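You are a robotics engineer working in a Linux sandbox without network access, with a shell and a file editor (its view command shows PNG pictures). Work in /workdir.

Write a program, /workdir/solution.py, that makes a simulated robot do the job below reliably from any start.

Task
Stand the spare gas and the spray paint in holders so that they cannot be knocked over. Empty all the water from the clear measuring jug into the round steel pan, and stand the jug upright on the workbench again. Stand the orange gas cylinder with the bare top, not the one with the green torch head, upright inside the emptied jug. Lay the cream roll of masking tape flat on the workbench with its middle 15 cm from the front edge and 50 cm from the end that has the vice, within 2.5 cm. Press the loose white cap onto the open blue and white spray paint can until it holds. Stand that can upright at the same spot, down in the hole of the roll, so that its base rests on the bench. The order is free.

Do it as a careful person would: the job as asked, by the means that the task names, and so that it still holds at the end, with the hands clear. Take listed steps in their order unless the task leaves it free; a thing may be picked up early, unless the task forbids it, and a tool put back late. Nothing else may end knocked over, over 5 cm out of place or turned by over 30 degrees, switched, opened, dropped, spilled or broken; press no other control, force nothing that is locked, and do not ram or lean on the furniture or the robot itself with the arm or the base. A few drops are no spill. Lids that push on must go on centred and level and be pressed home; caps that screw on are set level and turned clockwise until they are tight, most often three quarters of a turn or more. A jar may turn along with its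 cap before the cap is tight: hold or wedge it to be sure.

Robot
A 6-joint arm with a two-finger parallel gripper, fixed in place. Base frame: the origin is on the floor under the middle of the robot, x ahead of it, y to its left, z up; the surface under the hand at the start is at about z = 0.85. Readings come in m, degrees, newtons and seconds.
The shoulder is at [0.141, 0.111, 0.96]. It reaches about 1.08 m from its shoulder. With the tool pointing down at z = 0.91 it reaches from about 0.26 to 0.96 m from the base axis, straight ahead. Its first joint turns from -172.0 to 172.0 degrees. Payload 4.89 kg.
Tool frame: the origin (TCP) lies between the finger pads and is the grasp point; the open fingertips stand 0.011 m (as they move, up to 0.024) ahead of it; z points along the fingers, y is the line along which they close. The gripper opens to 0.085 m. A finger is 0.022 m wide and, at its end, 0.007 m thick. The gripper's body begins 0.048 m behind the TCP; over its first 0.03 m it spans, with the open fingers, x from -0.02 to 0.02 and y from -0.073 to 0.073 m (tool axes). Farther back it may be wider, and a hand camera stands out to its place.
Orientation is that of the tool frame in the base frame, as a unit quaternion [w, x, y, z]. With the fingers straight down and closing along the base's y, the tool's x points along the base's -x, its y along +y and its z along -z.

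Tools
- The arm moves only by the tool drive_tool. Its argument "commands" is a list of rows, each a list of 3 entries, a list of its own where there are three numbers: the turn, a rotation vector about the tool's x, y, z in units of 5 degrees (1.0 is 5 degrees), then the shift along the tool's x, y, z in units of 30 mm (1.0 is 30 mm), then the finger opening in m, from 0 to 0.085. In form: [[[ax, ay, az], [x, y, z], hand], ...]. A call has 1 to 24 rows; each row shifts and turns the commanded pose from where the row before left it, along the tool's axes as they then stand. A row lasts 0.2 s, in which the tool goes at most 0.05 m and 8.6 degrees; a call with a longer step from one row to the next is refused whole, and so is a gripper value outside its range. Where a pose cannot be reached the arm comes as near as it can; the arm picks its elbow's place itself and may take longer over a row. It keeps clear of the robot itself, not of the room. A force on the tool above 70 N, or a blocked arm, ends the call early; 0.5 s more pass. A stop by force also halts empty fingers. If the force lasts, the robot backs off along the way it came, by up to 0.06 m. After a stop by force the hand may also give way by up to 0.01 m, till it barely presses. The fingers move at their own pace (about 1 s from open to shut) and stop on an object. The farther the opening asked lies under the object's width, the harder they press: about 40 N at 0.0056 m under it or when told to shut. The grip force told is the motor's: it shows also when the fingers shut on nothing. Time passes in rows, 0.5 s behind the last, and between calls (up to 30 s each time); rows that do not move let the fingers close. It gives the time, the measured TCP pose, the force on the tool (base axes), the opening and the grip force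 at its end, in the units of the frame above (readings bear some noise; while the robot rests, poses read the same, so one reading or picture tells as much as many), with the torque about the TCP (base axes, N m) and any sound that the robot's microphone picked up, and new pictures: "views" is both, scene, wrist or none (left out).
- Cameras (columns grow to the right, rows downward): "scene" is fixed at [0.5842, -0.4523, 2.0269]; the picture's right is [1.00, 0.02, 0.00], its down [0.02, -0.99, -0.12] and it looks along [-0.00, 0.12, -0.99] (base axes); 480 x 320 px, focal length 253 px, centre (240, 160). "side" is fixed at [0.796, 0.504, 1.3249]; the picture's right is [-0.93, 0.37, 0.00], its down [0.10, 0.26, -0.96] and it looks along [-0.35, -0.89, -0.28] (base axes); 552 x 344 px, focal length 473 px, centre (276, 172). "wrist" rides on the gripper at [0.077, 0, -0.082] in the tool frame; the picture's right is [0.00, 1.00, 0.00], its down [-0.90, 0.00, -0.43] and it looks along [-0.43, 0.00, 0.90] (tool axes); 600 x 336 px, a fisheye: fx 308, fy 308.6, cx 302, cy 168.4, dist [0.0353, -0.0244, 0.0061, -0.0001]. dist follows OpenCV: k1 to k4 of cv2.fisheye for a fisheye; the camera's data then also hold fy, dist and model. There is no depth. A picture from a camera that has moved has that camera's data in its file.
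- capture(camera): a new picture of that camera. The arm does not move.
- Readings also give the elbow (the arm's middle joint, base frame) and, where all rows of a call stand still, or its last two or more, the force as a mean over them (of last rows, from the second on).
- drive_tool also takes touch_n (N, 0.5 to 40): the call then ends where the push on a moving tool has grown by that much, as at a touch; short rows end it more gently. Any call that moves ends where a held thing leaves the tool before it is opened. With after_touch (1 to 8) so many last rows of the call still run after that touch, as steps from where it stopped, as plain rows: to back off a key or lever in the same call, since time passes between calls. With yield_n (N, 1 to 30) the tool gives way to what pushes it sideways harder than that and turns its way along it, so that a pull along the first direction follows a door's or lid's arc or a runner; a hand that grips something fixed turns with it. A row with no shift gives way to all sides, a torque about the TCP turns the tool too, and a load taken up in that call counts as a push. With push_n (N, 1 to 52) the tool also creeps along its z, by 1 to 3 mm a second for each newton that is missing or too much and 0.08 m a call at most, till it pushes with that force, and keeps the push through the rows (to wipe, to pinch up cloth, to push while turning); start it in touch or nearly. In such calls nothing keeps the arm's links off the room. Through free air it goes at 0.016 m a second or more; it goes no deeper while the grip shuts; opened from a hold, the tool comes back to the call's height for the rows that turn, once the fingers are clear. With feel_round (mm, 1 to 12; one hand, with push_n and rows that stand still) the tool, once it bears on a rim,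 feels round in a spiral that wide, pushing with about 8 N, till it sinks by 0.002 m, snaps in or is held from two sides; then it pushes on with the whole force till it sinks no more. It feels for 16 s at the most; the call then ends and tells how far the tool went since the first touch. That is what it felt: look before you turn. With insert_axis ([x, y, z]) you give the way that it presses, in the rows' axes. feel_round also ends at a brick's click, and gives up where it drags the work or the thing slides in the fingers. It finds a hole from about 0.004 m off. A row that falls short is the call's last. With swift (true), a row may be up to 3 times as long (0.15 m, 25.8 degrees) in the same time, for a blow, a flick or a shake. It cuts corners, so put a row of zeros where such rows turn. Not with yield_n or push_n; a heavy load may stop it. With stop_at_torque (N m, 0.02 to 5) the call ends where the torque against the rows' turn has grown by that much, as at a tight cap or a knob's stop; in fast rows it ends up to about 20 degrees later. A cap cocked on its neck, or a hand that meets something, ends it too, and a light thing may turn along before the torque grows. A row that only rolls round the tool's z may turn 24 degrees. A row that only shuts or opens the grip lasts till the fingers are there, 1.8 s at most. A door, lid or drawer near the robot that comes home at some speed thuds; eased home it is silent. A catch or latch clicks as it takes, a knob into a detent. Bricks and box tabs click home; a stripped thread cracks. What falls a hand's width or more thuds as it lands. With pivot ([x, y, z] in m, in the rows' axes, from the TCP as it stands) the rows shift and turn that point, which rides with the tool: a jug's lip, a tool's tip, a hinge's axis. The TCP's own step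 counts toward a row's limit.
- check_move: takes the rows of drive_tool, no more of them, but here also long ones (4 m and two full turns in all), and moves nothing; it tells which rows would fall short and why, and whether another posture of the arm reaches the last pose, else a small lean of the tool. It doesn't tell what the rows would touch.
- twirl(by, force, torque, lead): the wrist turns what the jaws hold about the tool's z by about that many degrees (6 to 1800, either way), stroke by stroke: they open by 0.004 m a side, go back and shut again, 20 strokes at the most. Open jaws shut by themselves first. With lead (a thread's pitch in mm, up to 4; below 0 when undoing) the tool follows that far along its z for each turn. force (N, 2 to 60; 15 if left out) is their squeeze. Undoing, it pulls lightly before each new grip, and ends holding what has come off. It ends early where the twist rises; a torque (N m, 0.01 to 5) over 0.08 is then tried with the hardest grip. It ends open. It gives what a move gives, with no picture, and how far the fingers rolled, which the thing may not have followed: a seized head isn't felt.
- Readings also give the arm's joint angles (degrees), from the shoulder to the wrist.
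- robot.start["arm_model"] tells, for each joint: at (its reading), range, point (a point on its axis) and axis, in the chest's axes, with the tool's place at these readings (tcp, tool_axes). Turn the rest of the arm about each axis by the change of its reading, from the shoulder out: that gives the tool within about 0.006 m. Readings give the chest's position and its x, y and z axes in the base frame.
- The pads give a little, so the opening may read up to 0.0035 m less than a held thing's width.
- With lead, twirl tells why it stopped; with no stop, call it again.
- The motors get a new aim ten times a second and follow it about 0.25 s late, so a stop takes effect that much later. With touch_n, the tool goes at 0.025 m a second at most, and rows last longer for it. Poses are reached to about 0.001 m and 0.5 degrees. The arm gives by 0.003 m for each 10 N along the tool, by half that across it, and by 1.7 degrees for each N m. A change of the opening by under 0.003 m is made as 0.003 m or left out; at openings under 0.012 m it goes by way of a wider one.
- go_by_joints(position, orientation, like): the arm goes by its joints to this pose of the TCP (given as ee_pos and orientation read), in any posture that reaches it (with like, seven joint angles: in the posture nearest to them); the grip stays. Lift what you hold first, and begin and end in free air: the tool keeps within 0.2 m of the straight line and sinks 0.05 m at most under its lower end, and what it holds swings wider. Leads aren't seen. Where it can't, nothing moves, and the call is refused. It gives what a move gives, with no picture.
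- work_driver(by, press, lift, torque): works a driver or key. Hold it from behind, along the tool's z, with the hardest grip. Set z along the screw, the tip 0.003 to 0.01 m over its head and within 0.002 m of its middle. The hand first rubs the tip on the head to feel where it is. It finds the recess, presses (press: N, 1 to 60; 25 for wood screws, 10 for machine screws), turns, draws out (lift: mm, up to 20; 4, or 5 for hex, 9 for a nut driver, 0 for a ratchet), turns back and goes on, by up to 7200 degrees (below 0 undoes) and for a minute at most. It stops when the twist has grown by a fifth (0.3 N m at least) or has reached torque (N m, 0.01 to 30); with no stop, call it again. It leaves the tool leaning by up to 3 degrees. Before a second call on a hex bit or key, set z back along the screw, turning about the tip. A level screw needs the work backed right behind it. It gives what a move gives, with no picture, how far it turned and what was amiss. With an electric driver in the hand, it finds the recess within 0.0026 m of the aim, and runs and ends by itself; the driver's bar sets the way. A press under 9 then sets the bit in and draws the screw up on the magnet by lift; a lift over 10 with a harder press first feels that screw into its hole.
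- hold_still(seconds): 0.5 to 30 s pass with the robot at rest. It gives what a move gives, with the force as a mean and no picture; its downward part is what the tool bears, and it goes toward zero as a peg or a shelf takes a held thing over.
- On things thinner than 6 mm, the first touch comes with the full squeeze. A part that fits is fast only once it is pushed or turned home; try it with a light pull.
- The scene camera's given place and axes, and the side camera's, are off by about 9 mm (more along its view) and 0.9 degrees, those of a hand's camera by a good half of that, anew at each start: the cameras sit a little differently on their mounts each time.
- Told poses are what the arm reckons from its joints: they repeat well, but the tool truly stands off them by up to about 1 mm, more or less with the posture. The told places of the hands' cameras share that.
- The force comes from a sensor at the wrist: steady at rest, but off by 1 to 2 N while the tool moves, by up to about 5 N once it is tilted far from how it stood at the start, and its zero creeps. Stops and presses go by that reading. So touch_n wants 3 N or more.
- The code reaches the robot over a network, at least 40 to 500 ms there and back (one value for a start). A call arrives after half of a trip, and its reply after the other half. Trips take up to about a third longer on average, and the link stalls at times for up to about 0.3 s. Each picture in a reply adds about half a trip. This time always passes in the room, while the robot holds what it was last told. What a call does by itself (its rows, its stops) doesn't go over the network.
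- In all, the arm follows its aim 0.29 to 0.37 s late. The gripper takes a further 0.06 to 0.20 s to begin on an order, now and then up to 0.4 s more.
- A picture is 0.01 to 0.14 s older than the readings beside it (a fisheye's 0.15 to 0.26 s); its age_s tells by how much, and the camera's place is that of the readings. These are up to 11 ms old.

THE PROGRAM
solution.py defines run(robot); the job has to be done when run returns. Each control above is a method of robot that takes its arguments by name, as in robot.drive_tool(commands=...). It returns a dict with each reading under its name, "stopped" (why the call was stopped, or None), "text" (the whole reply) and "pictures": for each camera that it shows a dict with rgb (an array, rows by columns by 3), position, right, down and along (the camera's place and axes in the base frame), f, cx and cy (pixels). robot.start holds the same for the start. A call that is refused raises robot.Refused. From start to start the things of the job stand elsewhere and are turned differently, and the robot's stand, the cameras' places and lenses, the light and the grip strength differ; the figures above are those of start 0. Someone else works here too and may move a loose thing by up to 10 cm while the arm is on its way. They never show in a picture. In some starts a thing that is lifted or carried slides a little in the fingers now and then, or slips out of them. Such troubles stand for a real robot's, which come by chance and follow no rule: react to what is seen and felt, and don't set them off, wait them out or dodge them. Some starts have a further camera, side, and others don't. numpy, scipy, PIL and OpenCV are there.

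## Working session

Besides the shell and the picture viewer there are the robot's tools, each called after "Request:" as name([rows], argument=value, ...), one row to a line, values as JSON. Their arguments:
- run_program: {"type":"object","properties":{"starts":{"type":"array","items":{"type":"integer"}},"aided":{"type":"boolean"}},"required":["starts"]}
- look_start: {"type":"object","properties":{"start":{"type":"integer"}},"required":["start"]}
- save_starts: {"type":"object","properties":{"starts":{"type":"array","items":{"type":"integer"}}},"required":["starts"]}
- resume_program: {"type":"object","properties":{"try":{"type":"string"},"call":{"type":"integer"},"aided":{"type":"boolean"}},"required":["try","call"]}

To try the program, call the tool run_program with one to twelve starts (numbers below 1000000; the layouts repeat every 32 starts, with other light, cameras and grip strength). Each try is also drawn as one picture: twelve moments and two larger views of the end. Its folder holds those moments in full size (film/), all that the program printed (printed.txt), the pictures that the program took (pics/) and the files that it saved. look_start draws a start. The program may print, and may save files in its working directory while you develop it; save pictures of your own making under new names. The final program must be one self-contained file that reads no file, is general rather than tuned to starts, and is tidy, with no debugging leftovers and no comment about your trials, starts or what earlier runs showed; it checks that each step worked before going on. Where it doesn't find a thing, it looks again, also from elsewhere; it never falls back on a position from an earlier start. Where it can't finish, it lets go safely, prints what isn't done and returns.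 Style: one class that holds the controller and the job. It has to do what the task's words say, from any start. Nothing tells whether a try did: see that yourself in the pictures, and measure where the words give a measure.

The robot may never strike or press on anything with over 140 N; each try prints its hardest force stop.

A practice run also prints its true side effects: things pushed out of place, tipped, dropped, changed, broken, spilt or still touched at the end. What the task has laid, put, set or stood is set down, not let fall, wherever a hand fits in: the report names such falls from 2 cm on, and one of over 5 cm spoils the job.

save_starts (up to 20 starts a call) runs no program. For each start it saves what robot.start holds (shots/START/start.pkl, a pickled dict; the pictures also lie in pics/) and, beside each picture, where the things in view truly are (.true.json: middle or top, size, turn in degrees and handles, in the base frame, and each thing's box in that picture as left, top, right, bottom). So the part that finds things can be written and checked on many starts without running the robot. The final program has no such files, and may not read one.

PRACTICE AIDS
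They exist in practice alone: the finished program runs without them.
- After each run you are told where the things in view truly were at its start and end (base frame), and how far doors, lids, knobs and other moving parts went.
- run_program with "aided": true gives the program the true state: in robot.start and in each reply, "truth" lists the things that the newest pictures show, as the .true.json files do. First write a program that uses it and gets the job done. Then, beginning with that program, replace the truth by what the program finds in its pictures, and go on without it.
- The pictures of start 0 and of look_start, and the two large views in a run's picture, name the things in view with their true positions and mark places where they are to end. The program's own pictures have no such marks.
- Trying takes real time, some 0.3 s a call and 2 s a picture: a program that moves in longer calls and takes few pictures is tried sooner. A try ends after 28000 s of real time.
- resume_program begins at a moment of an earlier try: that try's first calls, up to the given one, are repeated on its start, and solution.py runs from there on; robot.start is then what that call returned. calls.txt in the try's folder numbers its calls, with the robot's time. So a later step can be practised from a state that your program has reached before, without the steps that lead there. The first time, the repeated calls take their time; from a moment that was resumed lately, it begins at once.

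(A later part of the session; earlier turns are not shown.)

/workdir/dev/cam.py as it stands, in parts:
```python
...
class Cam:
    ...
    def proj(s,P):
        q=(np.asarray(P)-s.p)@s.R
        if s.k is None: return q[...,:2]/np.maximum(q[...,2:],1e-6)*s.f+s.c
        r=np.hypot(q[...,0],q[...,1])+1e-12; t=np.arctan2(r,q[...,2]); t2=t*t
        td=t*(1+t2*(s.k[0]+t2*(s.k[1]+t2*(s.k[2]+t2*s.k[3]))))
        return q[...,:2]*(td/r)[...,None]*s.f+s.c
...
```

```bash
cd /workdir; ls runs/010_start5 runs/010_start5/film; cat runs/010_start5/out.txt; tail -60 runs/010_start5/calls.txt | cut -c1-220; cat /tmp/logmont.py /tmp/pm.py; cat dev/cam.py
```

```text
runs/010_start5:
calls.txt
film
film.png
log.pkl
out.txt
pics
printed.txt
solution.py

runs/010_start5/film:
00_0s.png
01_20s.png
02_35s.png
03_53s.png
04_70s.png
05_93s.png
06_108s.png
07_132s.png
08_149s.png
09_177s.png
10_212s.png
11_247s.png
   jug lifted t 41.7 slide(tool) mm [ 1. -1.  2.] tilt 3 op 0.01 30.2
   jug over pan t 53.2 slide(tool) mm [ 6. -2.  6.] tilt 2 op 0.01 30.1
   jug poured [-1.6, -1.0, -2.0] []
   jug over t 93.0 slide(tool) mm [ 5. -1.  6.] tilt 2 op 0.0095 29.8
   jug down 0.0078 [-1.6, -0.9, -1.2] []
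full 7.3999999999999995
   gas lifted t 127.4 slide(tool) mm [-1. -1.  0.] tilt 0 op 0.0695 28.8
   gas over t 131.9 slide(tool) mm [ 5. -0.  4.] tilt 1 op 0.0692 29.0
   gas down 0.1747 [-1.1, -0.7, -9.2] []
   MOVED measuring jug [0.585, -0.225, 0.922] -> [0.614, -0.338, 0.907] 86 t 146.4 tcp [0.3953, -0.8021, 0.9865]
   MOVED gas cylinder [0.573, -0.237, 1.167] -> [0.62, -0.413, 0.888] 91 t 146.4 tcp [0.3953, -0.8021, 0.9865]
   tape lifted t 158.5 slide(tool) mm [-0. -1.  1.] tilt 0 op 0.018 30.0
   tape over t 163.2 slide(tool) mm [ 1. -1. -0.] tilt 0 op 0.018 29.4
   tape down 0.0003 [0.5, 0.3, 1.5] []
   can lifted t 191.1 slide(tool) mm [ 0. -0.  1.] tilt 0 op 0.0656 29.3
   can over t 194.8 slide(tool) mm [0. 0. 0.] tilt 0 op 0.0656 30.1
   can down 0.0003 [0.6, -0.6, -1.9] []
   cap lifted t 221.1 slide(tool) mm [-0.  0. -1.] tilt 0 op 0.066 29.7
   cap over t 225.6 slide(tool) mm [-1. -0. -0.] tilt 0 op 0.066 30.2
   cap touch 0.0006 [0.3, 0.4, 1.5] []
   cap press -0.0024 [0.3, 0.9, 7.1] []
   cap press -0.0054 [-0.1, 2.3, 12.6] ['heard: snap']
   cap press -0.0084 [0.1, 2.0, 18.4] []
pull 5.0
67 146.4 s drive_tool
68 146.5 s capture
69 148.7 s drive_tool
70 148.8 s capture
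71 150.1 s drive_tool
72 153.5 s drive_tool
73 154.7 s hold_still
74 156.2 s drive_tool
75 158.5 s drive_tool
76 158.6 s capture
77 163.2 s drive_tool
78 163.3 s capture
79 164.7 s drive_tool
80 167.7 s drive_tool
81 169.1 s drive_tool
82 171.6 s drive_tool
83 173.3 s drive_tool
84 173.4 s capture
85 177.0 s drive_tool
86 177.1 s capture
87 179.4 s drive_tool
88 179.5 s capture
89 180.9 s drive_tool
90 185.4 s drive_tool
91 186.6 s hold_still
92 188.7 s drive_tool
93 191.1 s drive_tool
94 191.2 s capture
95 194.8 s drive_tool
96 194.8 s capture
97 196.2 s drive_tool
98 200.0 s drive_tool
99 201.4 s drive_tool
100 204.5 s drive_tool
101 204.6 s capture
102 208.0 s drive_tool
103 208.1 s capture
104 210.3 s drive_tool
105 210.3 s capture
106 211.7 s drive_tool
107 215.4 s drive_tool
108 216.6 s hold_still
109 218.8 s drive_tool
110 221.1 s drive_tool
111 221.2 s capture
112 225.6 s drive_tool
113 225.7 s capture
114 225.8 s capture
115 227.6 s drive_tool
116 230.7 s drive_tool
117 232.4 s drive_tool
118 234.2 s drive_tool
119 235.9 s drive_tool
120 238.2 s drive_tool
121 239.4 s hold_still
122 240.9 s drive_tool
123 242.3 s drive_tool
124 245.0 s drive_tool
125 245.1 s capture
126 247.2 s drive_tool
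import pickle,sys,numpy as np,cv2
L=pickle.load(open(sys.argv[1],'rb')); nc=int(sys.argv[2]); sc=float(sys.argv[3])
ids=list(map(int,sys.argv[4].split(','))) if len(sys.argv)>4 else range(len(L))
ims=[]
for i in ids:
    im=np.ascontiguousarray(L[i]['pic']['rgb'][:,:,::-1]); im=cv2.resize(im,(int(600*sc),int(600*sc*im.shape[0]/im.shape[1])),interpolation=cv2.INTER_CUBIC)
    c=np.zeros((int(400*sc) if any(L[k]['cam']!='wrist' for k in ids) else int(336*sc),int(600*sc),3),np.uint8); c[:im.shape[0]]=im[:c.shape[0]]
    cv2.putText(c,f"{i} {L[i]['tag']}",(5,20),0,0.6,(0,255,255),2); ims.append(c)
while len(ims)%nc: ims.append(ims[0]*0)
cv2.imwrite('/workdir/v/m0.png',np.vstack([np.hstack(ims[k:k+nc]) for k in range(0,len(ims),nc)]))
import cv2,glob,numpy as np,sys
d=sorted(glob.glob('/workdir/runs/*'))[-1] if sys.argv[1]=='-' else glob.glob('/workdir/runs/'+sys.argv[1]+'*')[0]
fs=sorted(glob.glob(d+'/pics/*.png'))[3:]
if len(sys.argv)>2: fs=eval('fs['+sys.argv[2]+']') if ':' in sys.argv[2] else [fs[int(i)] for i in sys.argv[2].split(',')]
w=int(sys.argv[3]) if len(sys.argv)>3 else 480; nc=int(sys.argv[4]) if len(sys.argv)>4 else 3
ims=[cv2.putText(cv2.resize(cv2.imread(f),(w,int(w*.57)),interpolation=cv2.INTER_AREA),f.split('/')[-1][:3],(3,14),0,.5,(0,255,255),1) for f in fs]
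while len(ims)%nc: ims.append(ims[0]*0)
cv2.imwrite('/workdir/v/m0.png',np.vstack([np.hstack(ims[k:k+nc]) for k in range(0,len(ims),nc)]))
import numpy as np, cv2, pickle
from scipy.spatial.transform import Rotation as Rot
from scipy.optimize import least_squares
class Cam:
    def __init__(s,pic,fix=np.zeros(6)):
        s.pic=pic; s.rgb=pic['rgb']
        R=np.array([pic['right'],pic['down'],pic['along']],float).T
        u,_,vt=np.linalg.svd(R); s.R0=u@vt; s.p0=np.array(pic['position'],float)
        s.f=np.array([pic['f'],pic.get('fy',pic['f'])]); s.c=np.array([pic['cx'],pic['cy']])-OFF
        s.k=np.array(pic['dist']) if pic.get('model')=='fisheye' else None
        s.set(fix)
    def set(s,fix):
        s.p=s.p0+s.R0@fix[:3]; s.R=s.R0@Rot.from_rotvec(fix[3:6]).as_matrix(); return s
    def proj(s,P):
        q=(np.asarray(P)-s.p)@s.R
        if s.k is None: return q[...,:2]/np.maximum(q[...,2:],1e-6)*s.f+s.c
        r=np.hypot(q[...,0],q[...,1])+1e-12; t=np.arctan2(r,q[...,2]); t2=t*t
        td=t*(1+t2*(s.k[0]+t2*(s.k[1]+t2*(s.k[2]+t2*s.k[3]))))
        return q[...,:2]*(td/r)[...,None]*s.f+s.c
    def ray(s,uv):
        m=(np.asarray(uv,float)-s.c)/s.f
        if s.k is None: d=np.concatenate([m,np.ones_like(m[...,:1])],-1)
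        else:
            td=np.linalg.norm(m,axis=-1)+1e-12; t=td.copy()
            for _ in range(6):
                t2=t*t; t=td/(1+t2*(s.k[0]+t2*(s.k[1]+t2*(s.k[2]+t2*s.k[3]))))
            d=np.concatenate([m*(np.sin(t)/td)[...,None],np.cos(t)[...,None]],-1)
        d=d@s.R.T; return d/np.linalg.norm(d,axis=-1,keepdims=True)
    def onz(s,uv,z):
        d=s.ray(uv); return s.p+d*((z-s.p[2])/d[...,2:])
    def warp(s,P,img=None):
        uv=s.proj(P).astype(np.float32); return cv2.remap(s.rgb if img is None else img,uv[...,0],uv[...,1],cv2.INTER_LINEAR)
OFF=0.0
def grid(x0,x1,y0,y1,res,z):
    X,Y=np.meshgrid(np.arange(x0,x1,res),np.arange(y0,y1,res)); return np.dstack([X,Y,np.full_like(X,z)])
def calib(cams,z=0.85,verbose=True,box=(0.0,1.2,-1.1,0.3),freez=False):
    res=0.0012; G=grid(*box,res,z)
    sift=cv2.SIFT_create(contrastThreshold=0.008); F=[]
    for c in cams:
        m=np.zeros(c.rgb.shape[:2],np.uint8); m[4:215,4:-4]=255; m[4:-4,215:390]=255
        M=c.warp(G,m); d=G-c.p; M[(-d[...,2]/np.linalg.norm(d,axis=-1))<0.55]=0
        g=cv2.cvtColor(c.warp(G),cv2.COLOR_RGB2GRAY)
        k,de=sift.detectAndCompute(g,cv2.erode((M>250).astype(np.uint8),np.ones((9,9))))
        P=np.array([[box[0]+p.pt[0]*res,box[2]+p.pt[1]*res,z] for p in k]); F.append((P,de,c.proj(P)))
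    pairs=[]
    for i in range(len(cams)):
        for j in range(i):
            ms=cv2.BFMatcher().knnMatch(F[i][1],F[j][1],k=2)
            g=[(a.queryIdx,a.trainIdx) for a,b in ms if a.distance<0.75*b.distance and np.linalg.norm(F[i][0][a.queryIdx]-F[j][0][a.trainIdx])<0.025]
            if len(g)>5:
                g=np.array(g); pairs.append((i,j,F[i][2][g[:,0]],F[j][2][g[:,1]]))
    def resid(x):
        for c in cams: c.set(x[:6])
        return np.concatenate([((cams[i].onz(a,z+x[6]*freez)-cams[j].onz(b,z+x[6]*freez))[:,:2]*1000).ravel() for i,j,a,b in pairs]+[x[:3]/0.02,x[3:6]/0.04,[x[6]/0.02]])
    r0=resid(np.zeros(7))
    sol=least_squares(resid,np.zeros(7),loss='soft_l1',f_scale=0.5,x_scale=0.01)
    sol=least_squares(resid,sol.x,loss='cauchy',f_scale=0.5,x_scale=0.01)
    r=resid(sol.x)
    if verbose: print(len(r)//2,'matches; med before',np.median(abs(r0)),'after',np.median(abs(r)),'fix mm',np.round(sol.x[:3]*1000,2),'deg',np.round(np.degrees(sol.x[3:6]),3),'dz',round(sol.x[6]*1000,2))
    return sol.x
```

```bash
cd /workdir; sed -n 45,68p runs/010_start5/calls.txt; cat runs/010_start7/out.txt | head -20; cat runs/010_start5/printed.txt | head -20; python3 - <<'E'
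import pickle
L=pickle.load(open('runs/010_start5/log.pkl','rb'))
for i,l in enumerate(L): print(i,l['tag'],l['cam'],l['t'],l['seen'])
print(L[5]['truth'])
E
```

```text
45 101.2 s drive_tool
46 103.6 s drive_tool
47 108.0 s drive_tool
48 108.0 s capture
49 112.7 s drive_tool
50 112.8 s capture
51 115.2 s drive_tool
52 115.3 s capture
53 116.6 s drive_tool
54 121.8 s drive_tool
55 123.0 s hold_still
56 125.1 s drive_tool
57 127.4 s drive_tool
58 127.5 s capture
59 131.9 s drive_tool
60 132.0 s capture
61 132.1 s capture
62 133.5 s drive_tool
63 134.8 s drive_tool
64 135.9 s drive_tool
65 139.2 s drive_tool
66 142.7 s drive_tool
67 146.4 s drive_tool
68 146.5 s capture
   jug lifted t 41.1 slide(tool) mm [-1.  3.  3.] tilt 5 op 0.0036 23.7
   jug over t 44.2 slide(tool) mm [-0.  3.  3.] tilt 3 op 0.0036 23.5
   jug down 0.0049 [-0.5, -0.7, -4.7] []
   jug lifted t 72.1 slide(tool) mm [0. 1. 3.] tilt 3 op 0.0099 27.0
   jug over pan t 87.8 slide(tool) mm [4. 0. 2.] tilt 2 op 0.0099 27.0
   jug poured [1.6, -0.1, -5.1] []
   jug over t 128.8 slide(tool) mm [12.  1.  7.] tilt 1 op 0.0099 26.6
   jug down 0.0129 [0.9, 1.6, -1.8] []
full 5.6
   gas lifted t 162.9 slide(tool) mm [-0. -0.  0.] tilt 0 op 0.07 26.4
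stand_gas: the gas slipped out of the fingers
stand_gas: no free way for the arm
stand_gas: no free way for the arm
lay_tape: no free way for the arm
lay_tape: no free way for the arm
lay_tape: no free way for the arm
stand_can: no free way for the arm
stand_can: no free way for the arm
stand_can: no free way for the arm
press_cap: no free way for the arm
0 survey wrist 3.3 ['measuring jug', 'quench pan', 'workbench top', 'gas cylinder', 'masking tape', 'spray can']
1 survey wrist 7.8 ['measuring jug', 'quench pan', 'workbench top', 'gas cylinder', 'masking tape', 'spray can', 'brazed steel bracket', 'welding magnet', 'fire brick']
2 survey wrist 11.3 ['measuring jug', 'quench pan', 'workbench top', 'gas cylinder', 'masking tape', 'spray can']
3 survey wrist 15.3 ['measuring jug', 'quench pan', 'workbench top', 'gas cylinder', 'masking tape', 'spray can', 'vice jaw', 'lid', 'vice screw bar']
4 survey wrist 19.6 ['measuring jug', 'quench pan', 'workbench top', 'gas cylinder', 'masking tape', 'spray can', 'vice jaw', 'vice screw bar', 'lid']
5 survey scene 19.6 ['measuring jug', 'quench pan', 'workbench top', 'gas cylinder', 'masking tape', 'spray can', 'vice jaw', 'vice screw bar', 'lid']
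6 locate jug wrist 24.9 ['measuring jug', 'quench pan', 'workbench top', 'gas cylinder', 'masking tape', 'spray can', 'welding magnet', 'brazed steel bracket', 'fire brick']
7 refresh jug wrist 30.0 ['measuring jug', 'quench pan', 'workbench top', 'gas cylinder', 'masking tape', 'spray can', 'round steel bar', 'round steel bar', 'short bar offcut', 'fire brick', 'welding magnet', 'brazed steel bracket', 'steel strip']
8 jug lifted wrist 41.7 ['measuring jug', 'quench pan', 'workbench top', 'gas cylinder', 'masking tape', 'spray can', 'round steel bar', 'welding magnet', 'fire brick', 'short bar offcut', 'brazed steel bracket', 'round steel bar', 'steel strip']
9 jug over pan wrist 53.2 ['measuring jug', 'quench pan', 'workbench top', 'gas cylinder', 'masking tape', 'spray can', 'brazed steel bracket', 'welding magnet', 'fire brick']
10 jug over pan scene 53.2 ['measuring jug', 'quench pan', 'workbench top', 'gas cylinder', 'masking tape', 'spray can', 'brazed steel bracket', 'welding magnet', 'fire brick']
11 jug over wrist 93.0 ['measuring jug', 'quench pan', 'gas cylinder', 'masking tape', 'spray can', 'round steel bar', 'short bar offcut', 'round steel bar', 'welding magnet', 'fire brick', 'brazed steel bracket', 'steel strip']
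12 jug over scene 93.0 ['measuring jug', 'quench pan', 'workbench top', 'gas cylinder', 'masking tape', 'spray can', 'round steel bar', 'short bar offcut', 'round steel bar', 'welding magnet', 'fire brick', 'brazed steel bracket', 'steel strip']
13 locate jug wrist 108.0 ['measuring jug', 'quench pan', 'workbench top', 'gas cylinder', 'masking tape', 'spray can', 'brazed steel bracket', 'welding magnet', 'fire brick', 'round steel bar']
14 refresh gas wrist 112.7 ['measuring jug', 'quench pan', 'workbench top', 'gas cylinder', 'masking tape', 'spray can', 'round steel bar', 'brazed steel bracket', 'welding magnet', 'round steel bar', 'short bar offcut', 'steel strip', 'fire brick', 'steel strip', 'fire brick', 'brass brazing rod']
15 refresh gas wrist 115.2 ['measuring jug', 'quench pan', 'workbench top', 'gas cylinder', 'masking tape', 'spray can', 'round steel bar', 'round steel bar', 'short bar offcut', 'welding magnet', 'brazed steel bracket', 'steel strip', 'fire brick', 'steel strip', 'fire brick', 'brass brazing rod']
16 gas lifted wrist 127.4 ['measuring jug', 'quench pan', 'workbench top', 'gas cylinder', 'masking tape', 'spray can', 'brazed steel bracket', 'welding magnet', 'short bar offcut', 'fire brick', 'round steel bar', 'round steel bar', 'steel strip', 'fire brick', 'brass brazing rod', 'steel strip']
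17 gas over wrist 131.9 ['measuring jug', 'quench pan', 'workbench top', 'gas cylinder', 'masking tape', 'spray can']
18 gas over scene 131.9 ['measuring jug', 'quench pan', 'workbench top', 'gas cylinder', 'masking tape', 'spray can']
19 refresh tape wrist 146.4 ['measuring jug', 'quench pan', 'workbench top', 'gas cylinder', 'masking tape', 'spray can', 'lid', 'vice jaw']
20 refresh tape wrist 148.7 ['measuring jug', 'quench pan', 'workbench top', 'gas cylinder', 'masking tape', 'spray can', 'lid', 'vice jaw']
21 tape lifted wrist 158.5 ['measuring jug', 'quench pan', 'workbench top', 'gas cylinder', 'masking tape', 'spray can', 'lid', 'vice jaw']
22 tape over wrist 163.2 ['measuring jug', 'quench pan', 'workbench top', 'gas cylinder', 'masking tape', 'spray can', 'lid', 'vice jaw', 'vice screw bar']
23 refresh tape wrist 173.3 ['measuring jug', 'quench pan', 'workbench top', 'gas cylinder', 'masking tape', 'spray can', 'lid', 'vice jaw', 'vice screw bar']
24 refresh can wrist 177.0 ['measuring jug', 'quench pan', 'workbench top', 'gas cylinder', 'masking tape', 'spray can', 'brazed steel bracket', 'lid', 'welding magnet', 'fire brick']
25 refresh can wrist 179.4 ['measuring jug', 'quench pan', 'workbench top', 'gas cylinder', 'masking tape', 'spray can', 'lid', 'brazed steel bracket', 'fire brick', 'welding magnet']
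26 can lifted wrist 191.1 ['measuring jug', 'quench pan', 'workbench top', 'gas cylinder', 'masking tape', 'spray can', 'lid', 'fire brick', 'brazed steel bracket', 'welding magnet']
27 can over wrist 194.8 ['measuring jug', 'quench pan', 'workbench top', 'gas cylinder', 'masking tape', 'spray can', 'lid', 'vice jaw', 'vice screw bar']
28 refresh can wrist 204.5 ['measuring jug', 'quench pan', 'workbench top', 'gas cylinder', 'masking tape', 'spray can', 'lid', 'vice jaw', 'vice screw bar']
29 refresh cap wrist 208.0 ['measuring jug', 'quench pan', 'workbench top', 'gas cylinder', 'masking tape', 'spray can', 'lid', 'vice jaw', 'vice screw bar']
30 refresh cap wrist 210.3 ['measuring jug', 'quench pan', 'workbench top', 'gas cylinder', 'masking tape', 'spray can', 'lid', 'vice jaw', 'vice screw bar']
31 cap lifted wrist 221.1 ['measuring jug', 'quench pan', 'workbench top', 'gas cylinder', 'masking tape', 'spray can', 'lid', 'vice jaw', 'vice screw bar']
32 cap over wrist 225.6 ['measuring jug', 'quench pan', 'workbench top', 'gas cylinder', 'masking tape', 'spray can', 'lid', 'vice jaw']
33 refresh can wrist 225.6 ['measuring jug', 'quench pan', 'workbench top', 'gas cylinder', 'masking tape', 'spray can', 'lid', 'vice jaw']
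34 refresh cap wrist 245.0 ['measuring jug', 'quench pan', 'workbench top', 'gas cylinder', 'masking tape', 'spray can', 'lid', 'vice jaw']
{'measuring jug': {'name': 'measuring jug', 'centre': [0.555, -0.219, 0.922], 'size': [0.173, 0.12, 0.145], 'yaw': 9.0, 'tilt': 0, 'foot_top_z': [0.85, 0.995], 'handles': [[0.635, -0.206, 0.93]]}, 'quench pan': {'name': 'quench pan', 'centre': [0.594, -0.636, 0.9], 'size': [0.232, 0.228, 0.1], 'yaw': -141.0, 'tilt': 0, 'foot_top_z': [0.85, 0.95]}, 'workbench top': {'name': 'workbench top', 'top': [0.813, -0.389, 0.85], 'size': [1.76, 0.76], 'yaw': -135.0}, 'gas cylinder': {'name': 'gas cylinder', 'centre': [0.767, -0.25, 0.988], 'size': [0.073, 0.073, 0.276], 'yaw': -104.0, 'tilt': 0, 'foot_top_z': [0.85, 1.126]}, 'masking tape': {'name': 'masking tape', 'centre': [0.426, -0.835, 0.862], 'size': [0.112, 0.112, 0.025], 'yaw': 116.0, 'tilt': 0, 'foot_top_z': [0.85, 0.875]}, 'spray can': {'name': 'spray can', 'centre': [0.507, -0.466, 0.939], 'size': [0.066, 0.066, 0.179], 'yaw': -66.0, 'tilt': 0, 'foot_top_z': [0.85, 1.029]}, 'lid': {'name': 'lid', 'centre': [0.212, -0.523, 0.876], 'size': [0.066, 0.066, 0.051], 'yaw': -135.0, 'tilt': 0, 'foot_top_z': [0.85, 0.901]}, 'brazed steel bracket': {'name': 'brazed steel bracket', 'centre': [0.831, -0.448, 0.94], 'size': [0.129, 0.107, 0.012], 'yaw': -135.0, 'tilt': 0, 'foot_top_z': [0.934, 0.946]}, 'welding magnet': {'name': 'welding magnet', 'centre': [0.851, -0.444, 0.925], 'size': [0.138, 0.106, 0.021], 'yaw': -135.0, 'tilt': 0, 'foot_top_z': [0.914, 0.935]}, 'fire brick': {'name': 'fire brick', 'centre': [0.82, -0.449, 0.882], 'size': [0.23, 0.114, 0.064], 'yaw': -156.0, 'tilt': 0, 'foot_top_z': [0.85, 0.914]}, 'vice jaw': {'name': 'vice jaw', 'centre': [0.028, -0.622, 0.92], 'moves': 'slides',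 'axis': [-0.71, 0.71, 0.0], 'now': 0.0, 'shut_open': [0.0, 0.08]}, 'vice screw bar': {'name': 'vice screw bar', 'centre': [-0.025, -0.569, 0.896], 'handles': [[-0.026, -0.568, 0.896]], 'moves': 'turns', 'axis': [0.71, -0.71, 0.0], 'pivot': [-0.013, -0.581, 0.896], 'now': 0.0, 'shut_open': [0.0, 200.0]}}
```

```bash
cd /workdir; python3 /tmp/logmont.py runs/010_start5/log.pkl 2 1.0 0,1,2,3,4,5; python3 - <<'E'
import pickle,glob,json,collections
c=collections.Counter()
for f in glob.glob('shots/*/pics/*.true.json'):
    d=json.load(open(f))
    d=d if isinstance(d,list) else d.get('things',d)
    for t in d: c[t['name']]+=1
print(c)
E
```

```text
Counter({'measuring jug': 96, 'quench pan': 96, 'workbench top': 96, 'gas cylinder': 96, 'masking tape': 96, 'spray can': 96, 'lid': 39, 'vice jaw': 27, 'vice screw bar': 27})
```

View /workdir/v/m0.png

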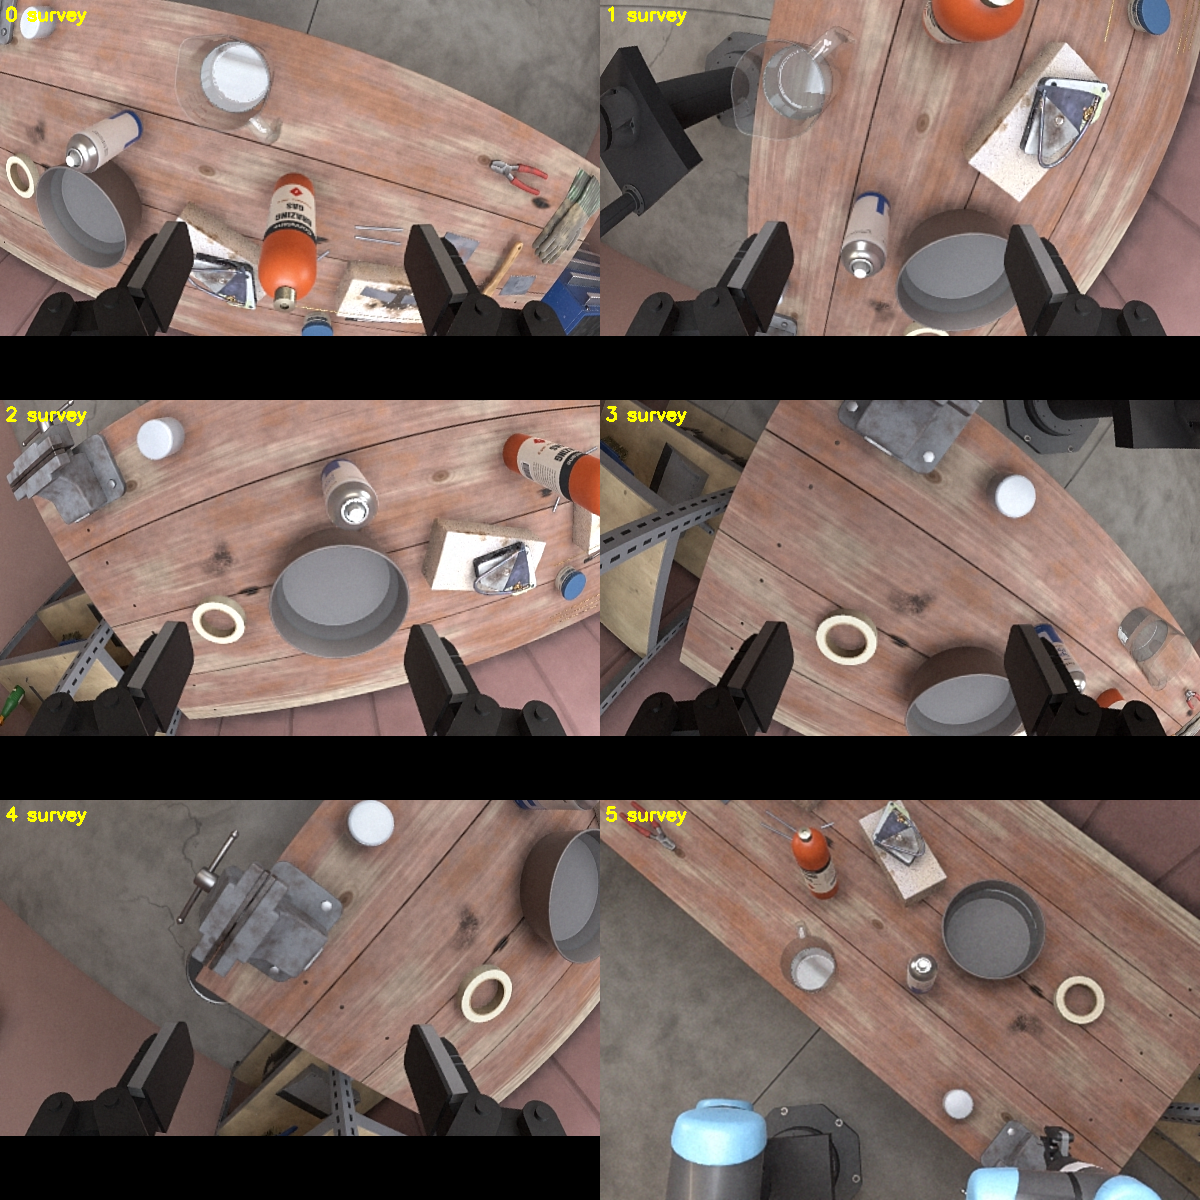

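```bash
cd /workdir; cat > /tmp/data.py <<'E'
import pickle,glob,numpy as np,cv2,sys,re
sys.path.insert(0,'/workdir/dev')
NAMES = {'gas cylinder':'gas','masking tape':'tape','quench pan':'pan','spray can':'can','lid':'cap','measuring jug':'jug'}
INV={v:k for k,v in NAMES.items()}
def logs(pat):
    out=[]
    for p in pat.split(','):
        for d in sorted(glob.glob('/workdir/runs/'+p+'*/log.pkl')): out.append((d.split('/')[-2],pickle.load(open(d,'rb'))))
    return out
def tpos(e,name):
    t=e['truth'].get(INV[name])
    if t is None: return None
    c=np.array(t['centre'],float); c[2]=t['foot_top_z'][0]
    if name=='jug': a=np.radians(t['yaw']); c[:2]-=0.016*np.array([np.cos(a),np.sin(a)])
    return c
def montage(ims,nc,path='/workdir/v/m0.png'):
    ims=[np.ascontiguousarray(i) for i in ims]
    while len(ims)%nc: ims.append(ims[0]*0)
    cv2.imwrite(path,np.vstack([np.hstack(ims[k:k+nc]) for k in range(0,len(ims),nc)])[:,:,::-1])
def crop(im,uv,half,size):
    M=np.array([[size/2/half,0,size/2-uv[0]*size/2/half],[0,size/2/half,size/2-uv[1]*size/2/half]])
    return cv2.warpAffine(im,M,(size,size),flags=cv2.INTER_CUBIC)
E
python3 - <<'E'
exec(open('/tmp/data.py').read())
from cam import Cam
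ims=[]
for n,L in logs('009,010'):
    es=[e for e in L if e['tag']=='locate jug']
    for e in (es[0],es[-1]):
        c=Cam(e['pic']); ims.append(crop(e['pic']['rgb'],c.proj(tpos(e,'jug')+[0,0,.1]),140,280))
montage(ims[:12],4)
E
```

```text
(no output)
```

View /workdir/v/m0.png

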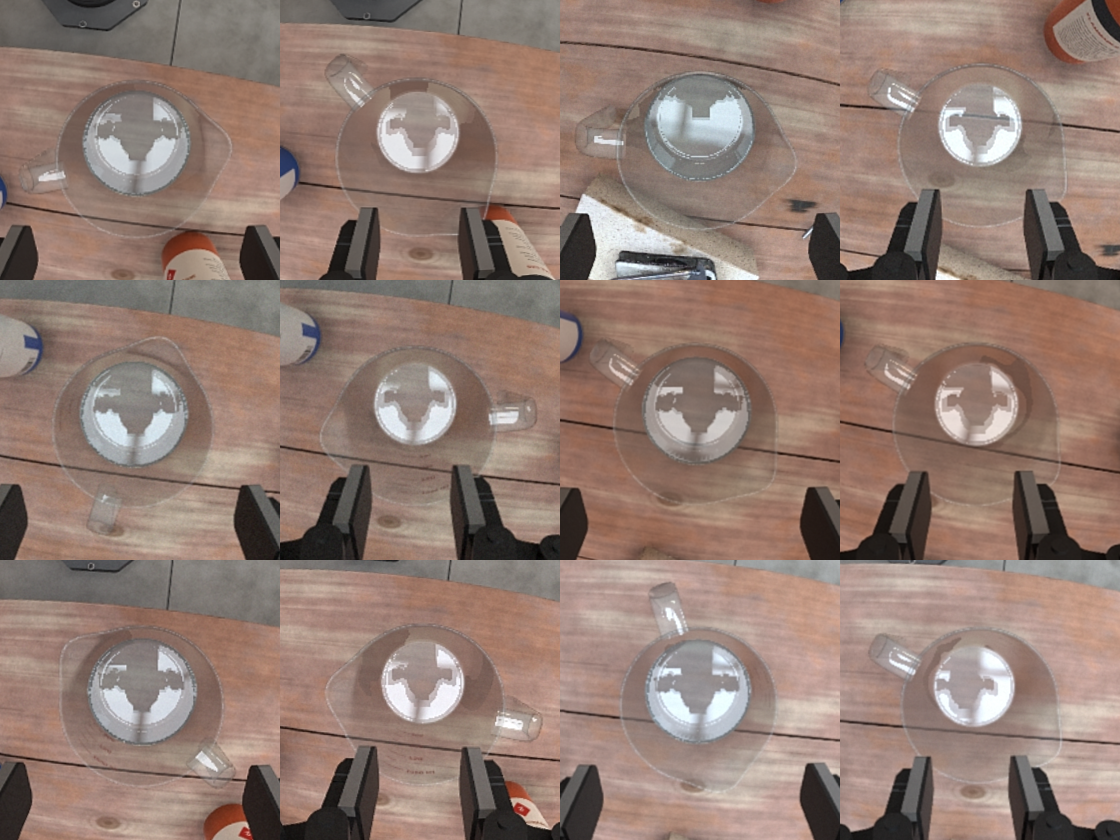

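```bash
cd /workdir; cat runs/010_start7/out.txt | tail -n +20 | head; python3 - <<'E'
exec(open('/tmp/data.py').read())
n,L=logs('010_start7')[0]
for i,e in enumerate(L):
    if i>18: print(i,e['tag'],e['cam'],e['t'],np.round(e['T'][:3,3],3),np.round(e['T'][:3,2],2),e['opening'],e['truth']['gas cylinder']['centre'],e['truth']['gas cylinder']['tilt'])
    if i>32: break
E
sed -n 78,100p runs/010_start7/calls.txt; cat /tmp/t3.py | head -40; cat dev/simworld.py
```

```text
press_cap: no free way for the arm
press_cap: no free way for the arm
press_cap: no free way for the arm
19 locate jug wrist 144.1 [ 0.604 -0.145  1.111] [-0.22  0.11 -0.97] 0.034 [0.791, -0.092, 0.988] 0
20 refresh gas wrist 148.5 [ 0.74  -0.037  1.153] [ 0.62 -0.62 -0.48] 0.0848 [0.791, -0.092, 0.988] 0
21 refresh gas wrist 150.8 [ 0.738 -0.04   1.096] [ 0.62 -0.63 -0.47] 0.0848 [0.791, -0.092, 0.988] 0
22 gas lifted wrist 162.9 [ 0.792 -0.092  1.096] [ 0.63 -0.62 -0.47] 0.07 [0.791, -0.092, 1.028] 0
23 again scene 168.9 [ 0.79  -0.092  1.403] [ 0.63 -0.62 -0.47] 0.0304 [0.789, -0.089, 0.988] 0
24 again wrist 168.9 [ 0.79  -0.092  1.403] [ 0.63 -0.62 -0.47] 0.0304 [0.789, -0.089, 0.988] 0
25 again scene 172.4 [ 0.79  -0.091  1.553] [ 0.63 -0.62 -0.47] 0.0304 [0.789, -0.089, 0.988] 0
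26 again wrist 172.4 [ 0.79  -0.091  1.553] [ 0.63 -0.62 -0.47] 0.0304 [0.789, -0.089, 0.988] 0
27 again scene 173.6 [ 0.79  -0.091  1.554] [ 0.63 -0.62 -0.47] 0.0304 [0.789, -0.089, 0.988] 0
28 again wrist 173.6 [ 0.79  -0.091  1.554] [ 0.63 -0.62 -0.47] 0.0304 [0.789, -0.089, 0.988] 0
29 again scene 175.4 [ 0.79  -0.091  1.554] [ 0.63 -0.62 -0.47] 0.0456 [0.789, -0.089, 0.988] 0
30 again wrist 175.4 [ 0.79  -0.091  1.554] [ 0.63 -0.62 -0.47] 0.0456 [0.789, -0.089, 0.988] 0
31 again scene 176.7 [ 0.79  -0.091  1.554] [ 0.63 -0.62 -0.47] 0.0456 [0.789, -0.089, 0.988] 0
32 again wrist 176.7 [ 0.79  -0.091  1.554] [ 0.63 -0.62 -0.47] 0.0456 [0.789, -0.089, 0.988] 0
33 again scene 178.0 [ 0.79  -0.091  1.554] [ 0.63 -0.62 -0.47] 0.0456 [0.789, -0.089, 0.988] 0
78 162.9 s capture
79 165.1 s drive_tool
80 166.6 s drive_tool
81 168.9 s drive_tool
82 169.1 s capture
83 169.2 s capture
84 170.1 s drive_tool
85 172.4 s drive_tool
86 172.6 s capture
87 172.7 s capture
88 173.6 s drive_tool
89 173.7 s capture
90 173.9 s capture
91 175.4 s drive_tool
92 175.4 s capture
93 175.6 s capture
94 176.7 s drive_tool
95 176.8 s capture
96 176.9 s capture
97 178.0 s drive_tool
98 178.1 s capture
99 178.2 s capture
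100 179.9 s drive_tool
import sys,types,time; sys.path.insert(0,'/workdir/dev')
src=open('/workdir/dev/p0_head.py').read()+'class Job:\n'+open('/workdir/dev/p2_arm.py').read()+open('/workdir/dev/p3_plan.py').read()
mod=types.ModuleType('m'); exec(src,mod.__dict__)
from simworld import *
np.set_printoptions(precision=2,suppress=True,linewidth=200)
for i in range(32):
    s,th=world(None,i,mod); J=mod.Job(); J.robot=types.SimpleNamespace(start=s); J.arm=J.read_arm_model(); J.held=None
    o,u,v,J.things=truth_frames(th,mod); J.clutter=clutter(o,u,v)
    if i==0:
        q=s['orientation']; T=mod.pose(s['ee_pos'],mod.Rotation.from_quat([*q[1:],q[0]]).as_matrix()); print(J.arm,J.posture(T).joints,s['joint angles'])
        print(J.posture(mod.pose([0.5747,-0.283,0.9388],mod.aim(-14,50))).joints)
    goal=o+0.5*u+0.15*v
    t=time.time(); out=f'{i:2d} '
    out+=' dgoal '+' '.join(f"{np.linalg.norm(J.things[k][:3,3]-goal):.2f}" for k in ('can','jug','gas','pan','tape'))
    out+=' | '+' '.join(f"{k} {J.grip_costs(k,k,J.things[k][None],0.18 if k=='gas' else .06).min():.1f}" for k in ('tape','can','cap','gas'))
    for arr in (0,1):
        if arr: J.things['can']=J.things['tape']=mod.pose(goal); J.things['cap']=mod.pose(goal+[0,0,0.1475])
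        g=J.grip_costs('jug','jug',J.things['jug'][None],0.15)[0]
        P=[J.plan_pour(G) for G in J.grips('jug').tool]
        out+=f" | grip {g} pour {np.array([p.cost for p in P])}"
    print(out,f'{time.time()-t:.1f}s')
import pickle, json, glob, numpy as np
def world(J,i,mod):
    s=pickle.load(open(f'/workdir/shots/{i}/start.pkl','rb'))
    th={}
    for f in glob.glob(f'/workdir/shots/{i}/pics/*.true.json'):
        for t in json.load(open(f))['things']: th[t['name']]=t
    return s,th
def truth_frames(th,mod):
    b=th['workbench top']; u=mod.heading(b['yaw']+180.); v=mod.heading(b['yaw']+90.)
    o=np.array(b['top'])-0.88*u-0.38*v
    T={}
    for n,k in (('gas cylinder','gas'),('masking tape','tape'),('quench pan','pan'),('spray can','can'),('lid','cap'),('measuring jug','jug')):
        if n in th:
            t=th[n]; c=np.array(t['centre']); c[2]=t['foot_top_z'][0]
            if k=='jug': T[k]=mod.pose(c-0.016*mod.heading(t['yaw']),mod.turn('z',t['yaw']+180))
            else: T[k]=mod.pose(c)
    if 'cap' not in T: T['cap']=mod.pose(o+0.36*u+0.05*v)
    return o,u,v,T
def clutter(o,u,v):
    rows=[]
    for a,b,r,h in [(0.16,0.04,0.09,0.125),(0.16,-0.05,0.07,0.125),(0.78,0.41,0.06,0.125),(0.84,0.43,0.06,0.125),(0.9,0.45,0.06,0.125),(1.11,0.40,0.06,0.08),(1.17,0.4,0.06,0.08),(1.23,0.4,0.06,0.08)]:
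        p=o+a*u+b*v; rows.append([p[0],p[1],r,0.85+h])
    return np.array(rows)
```

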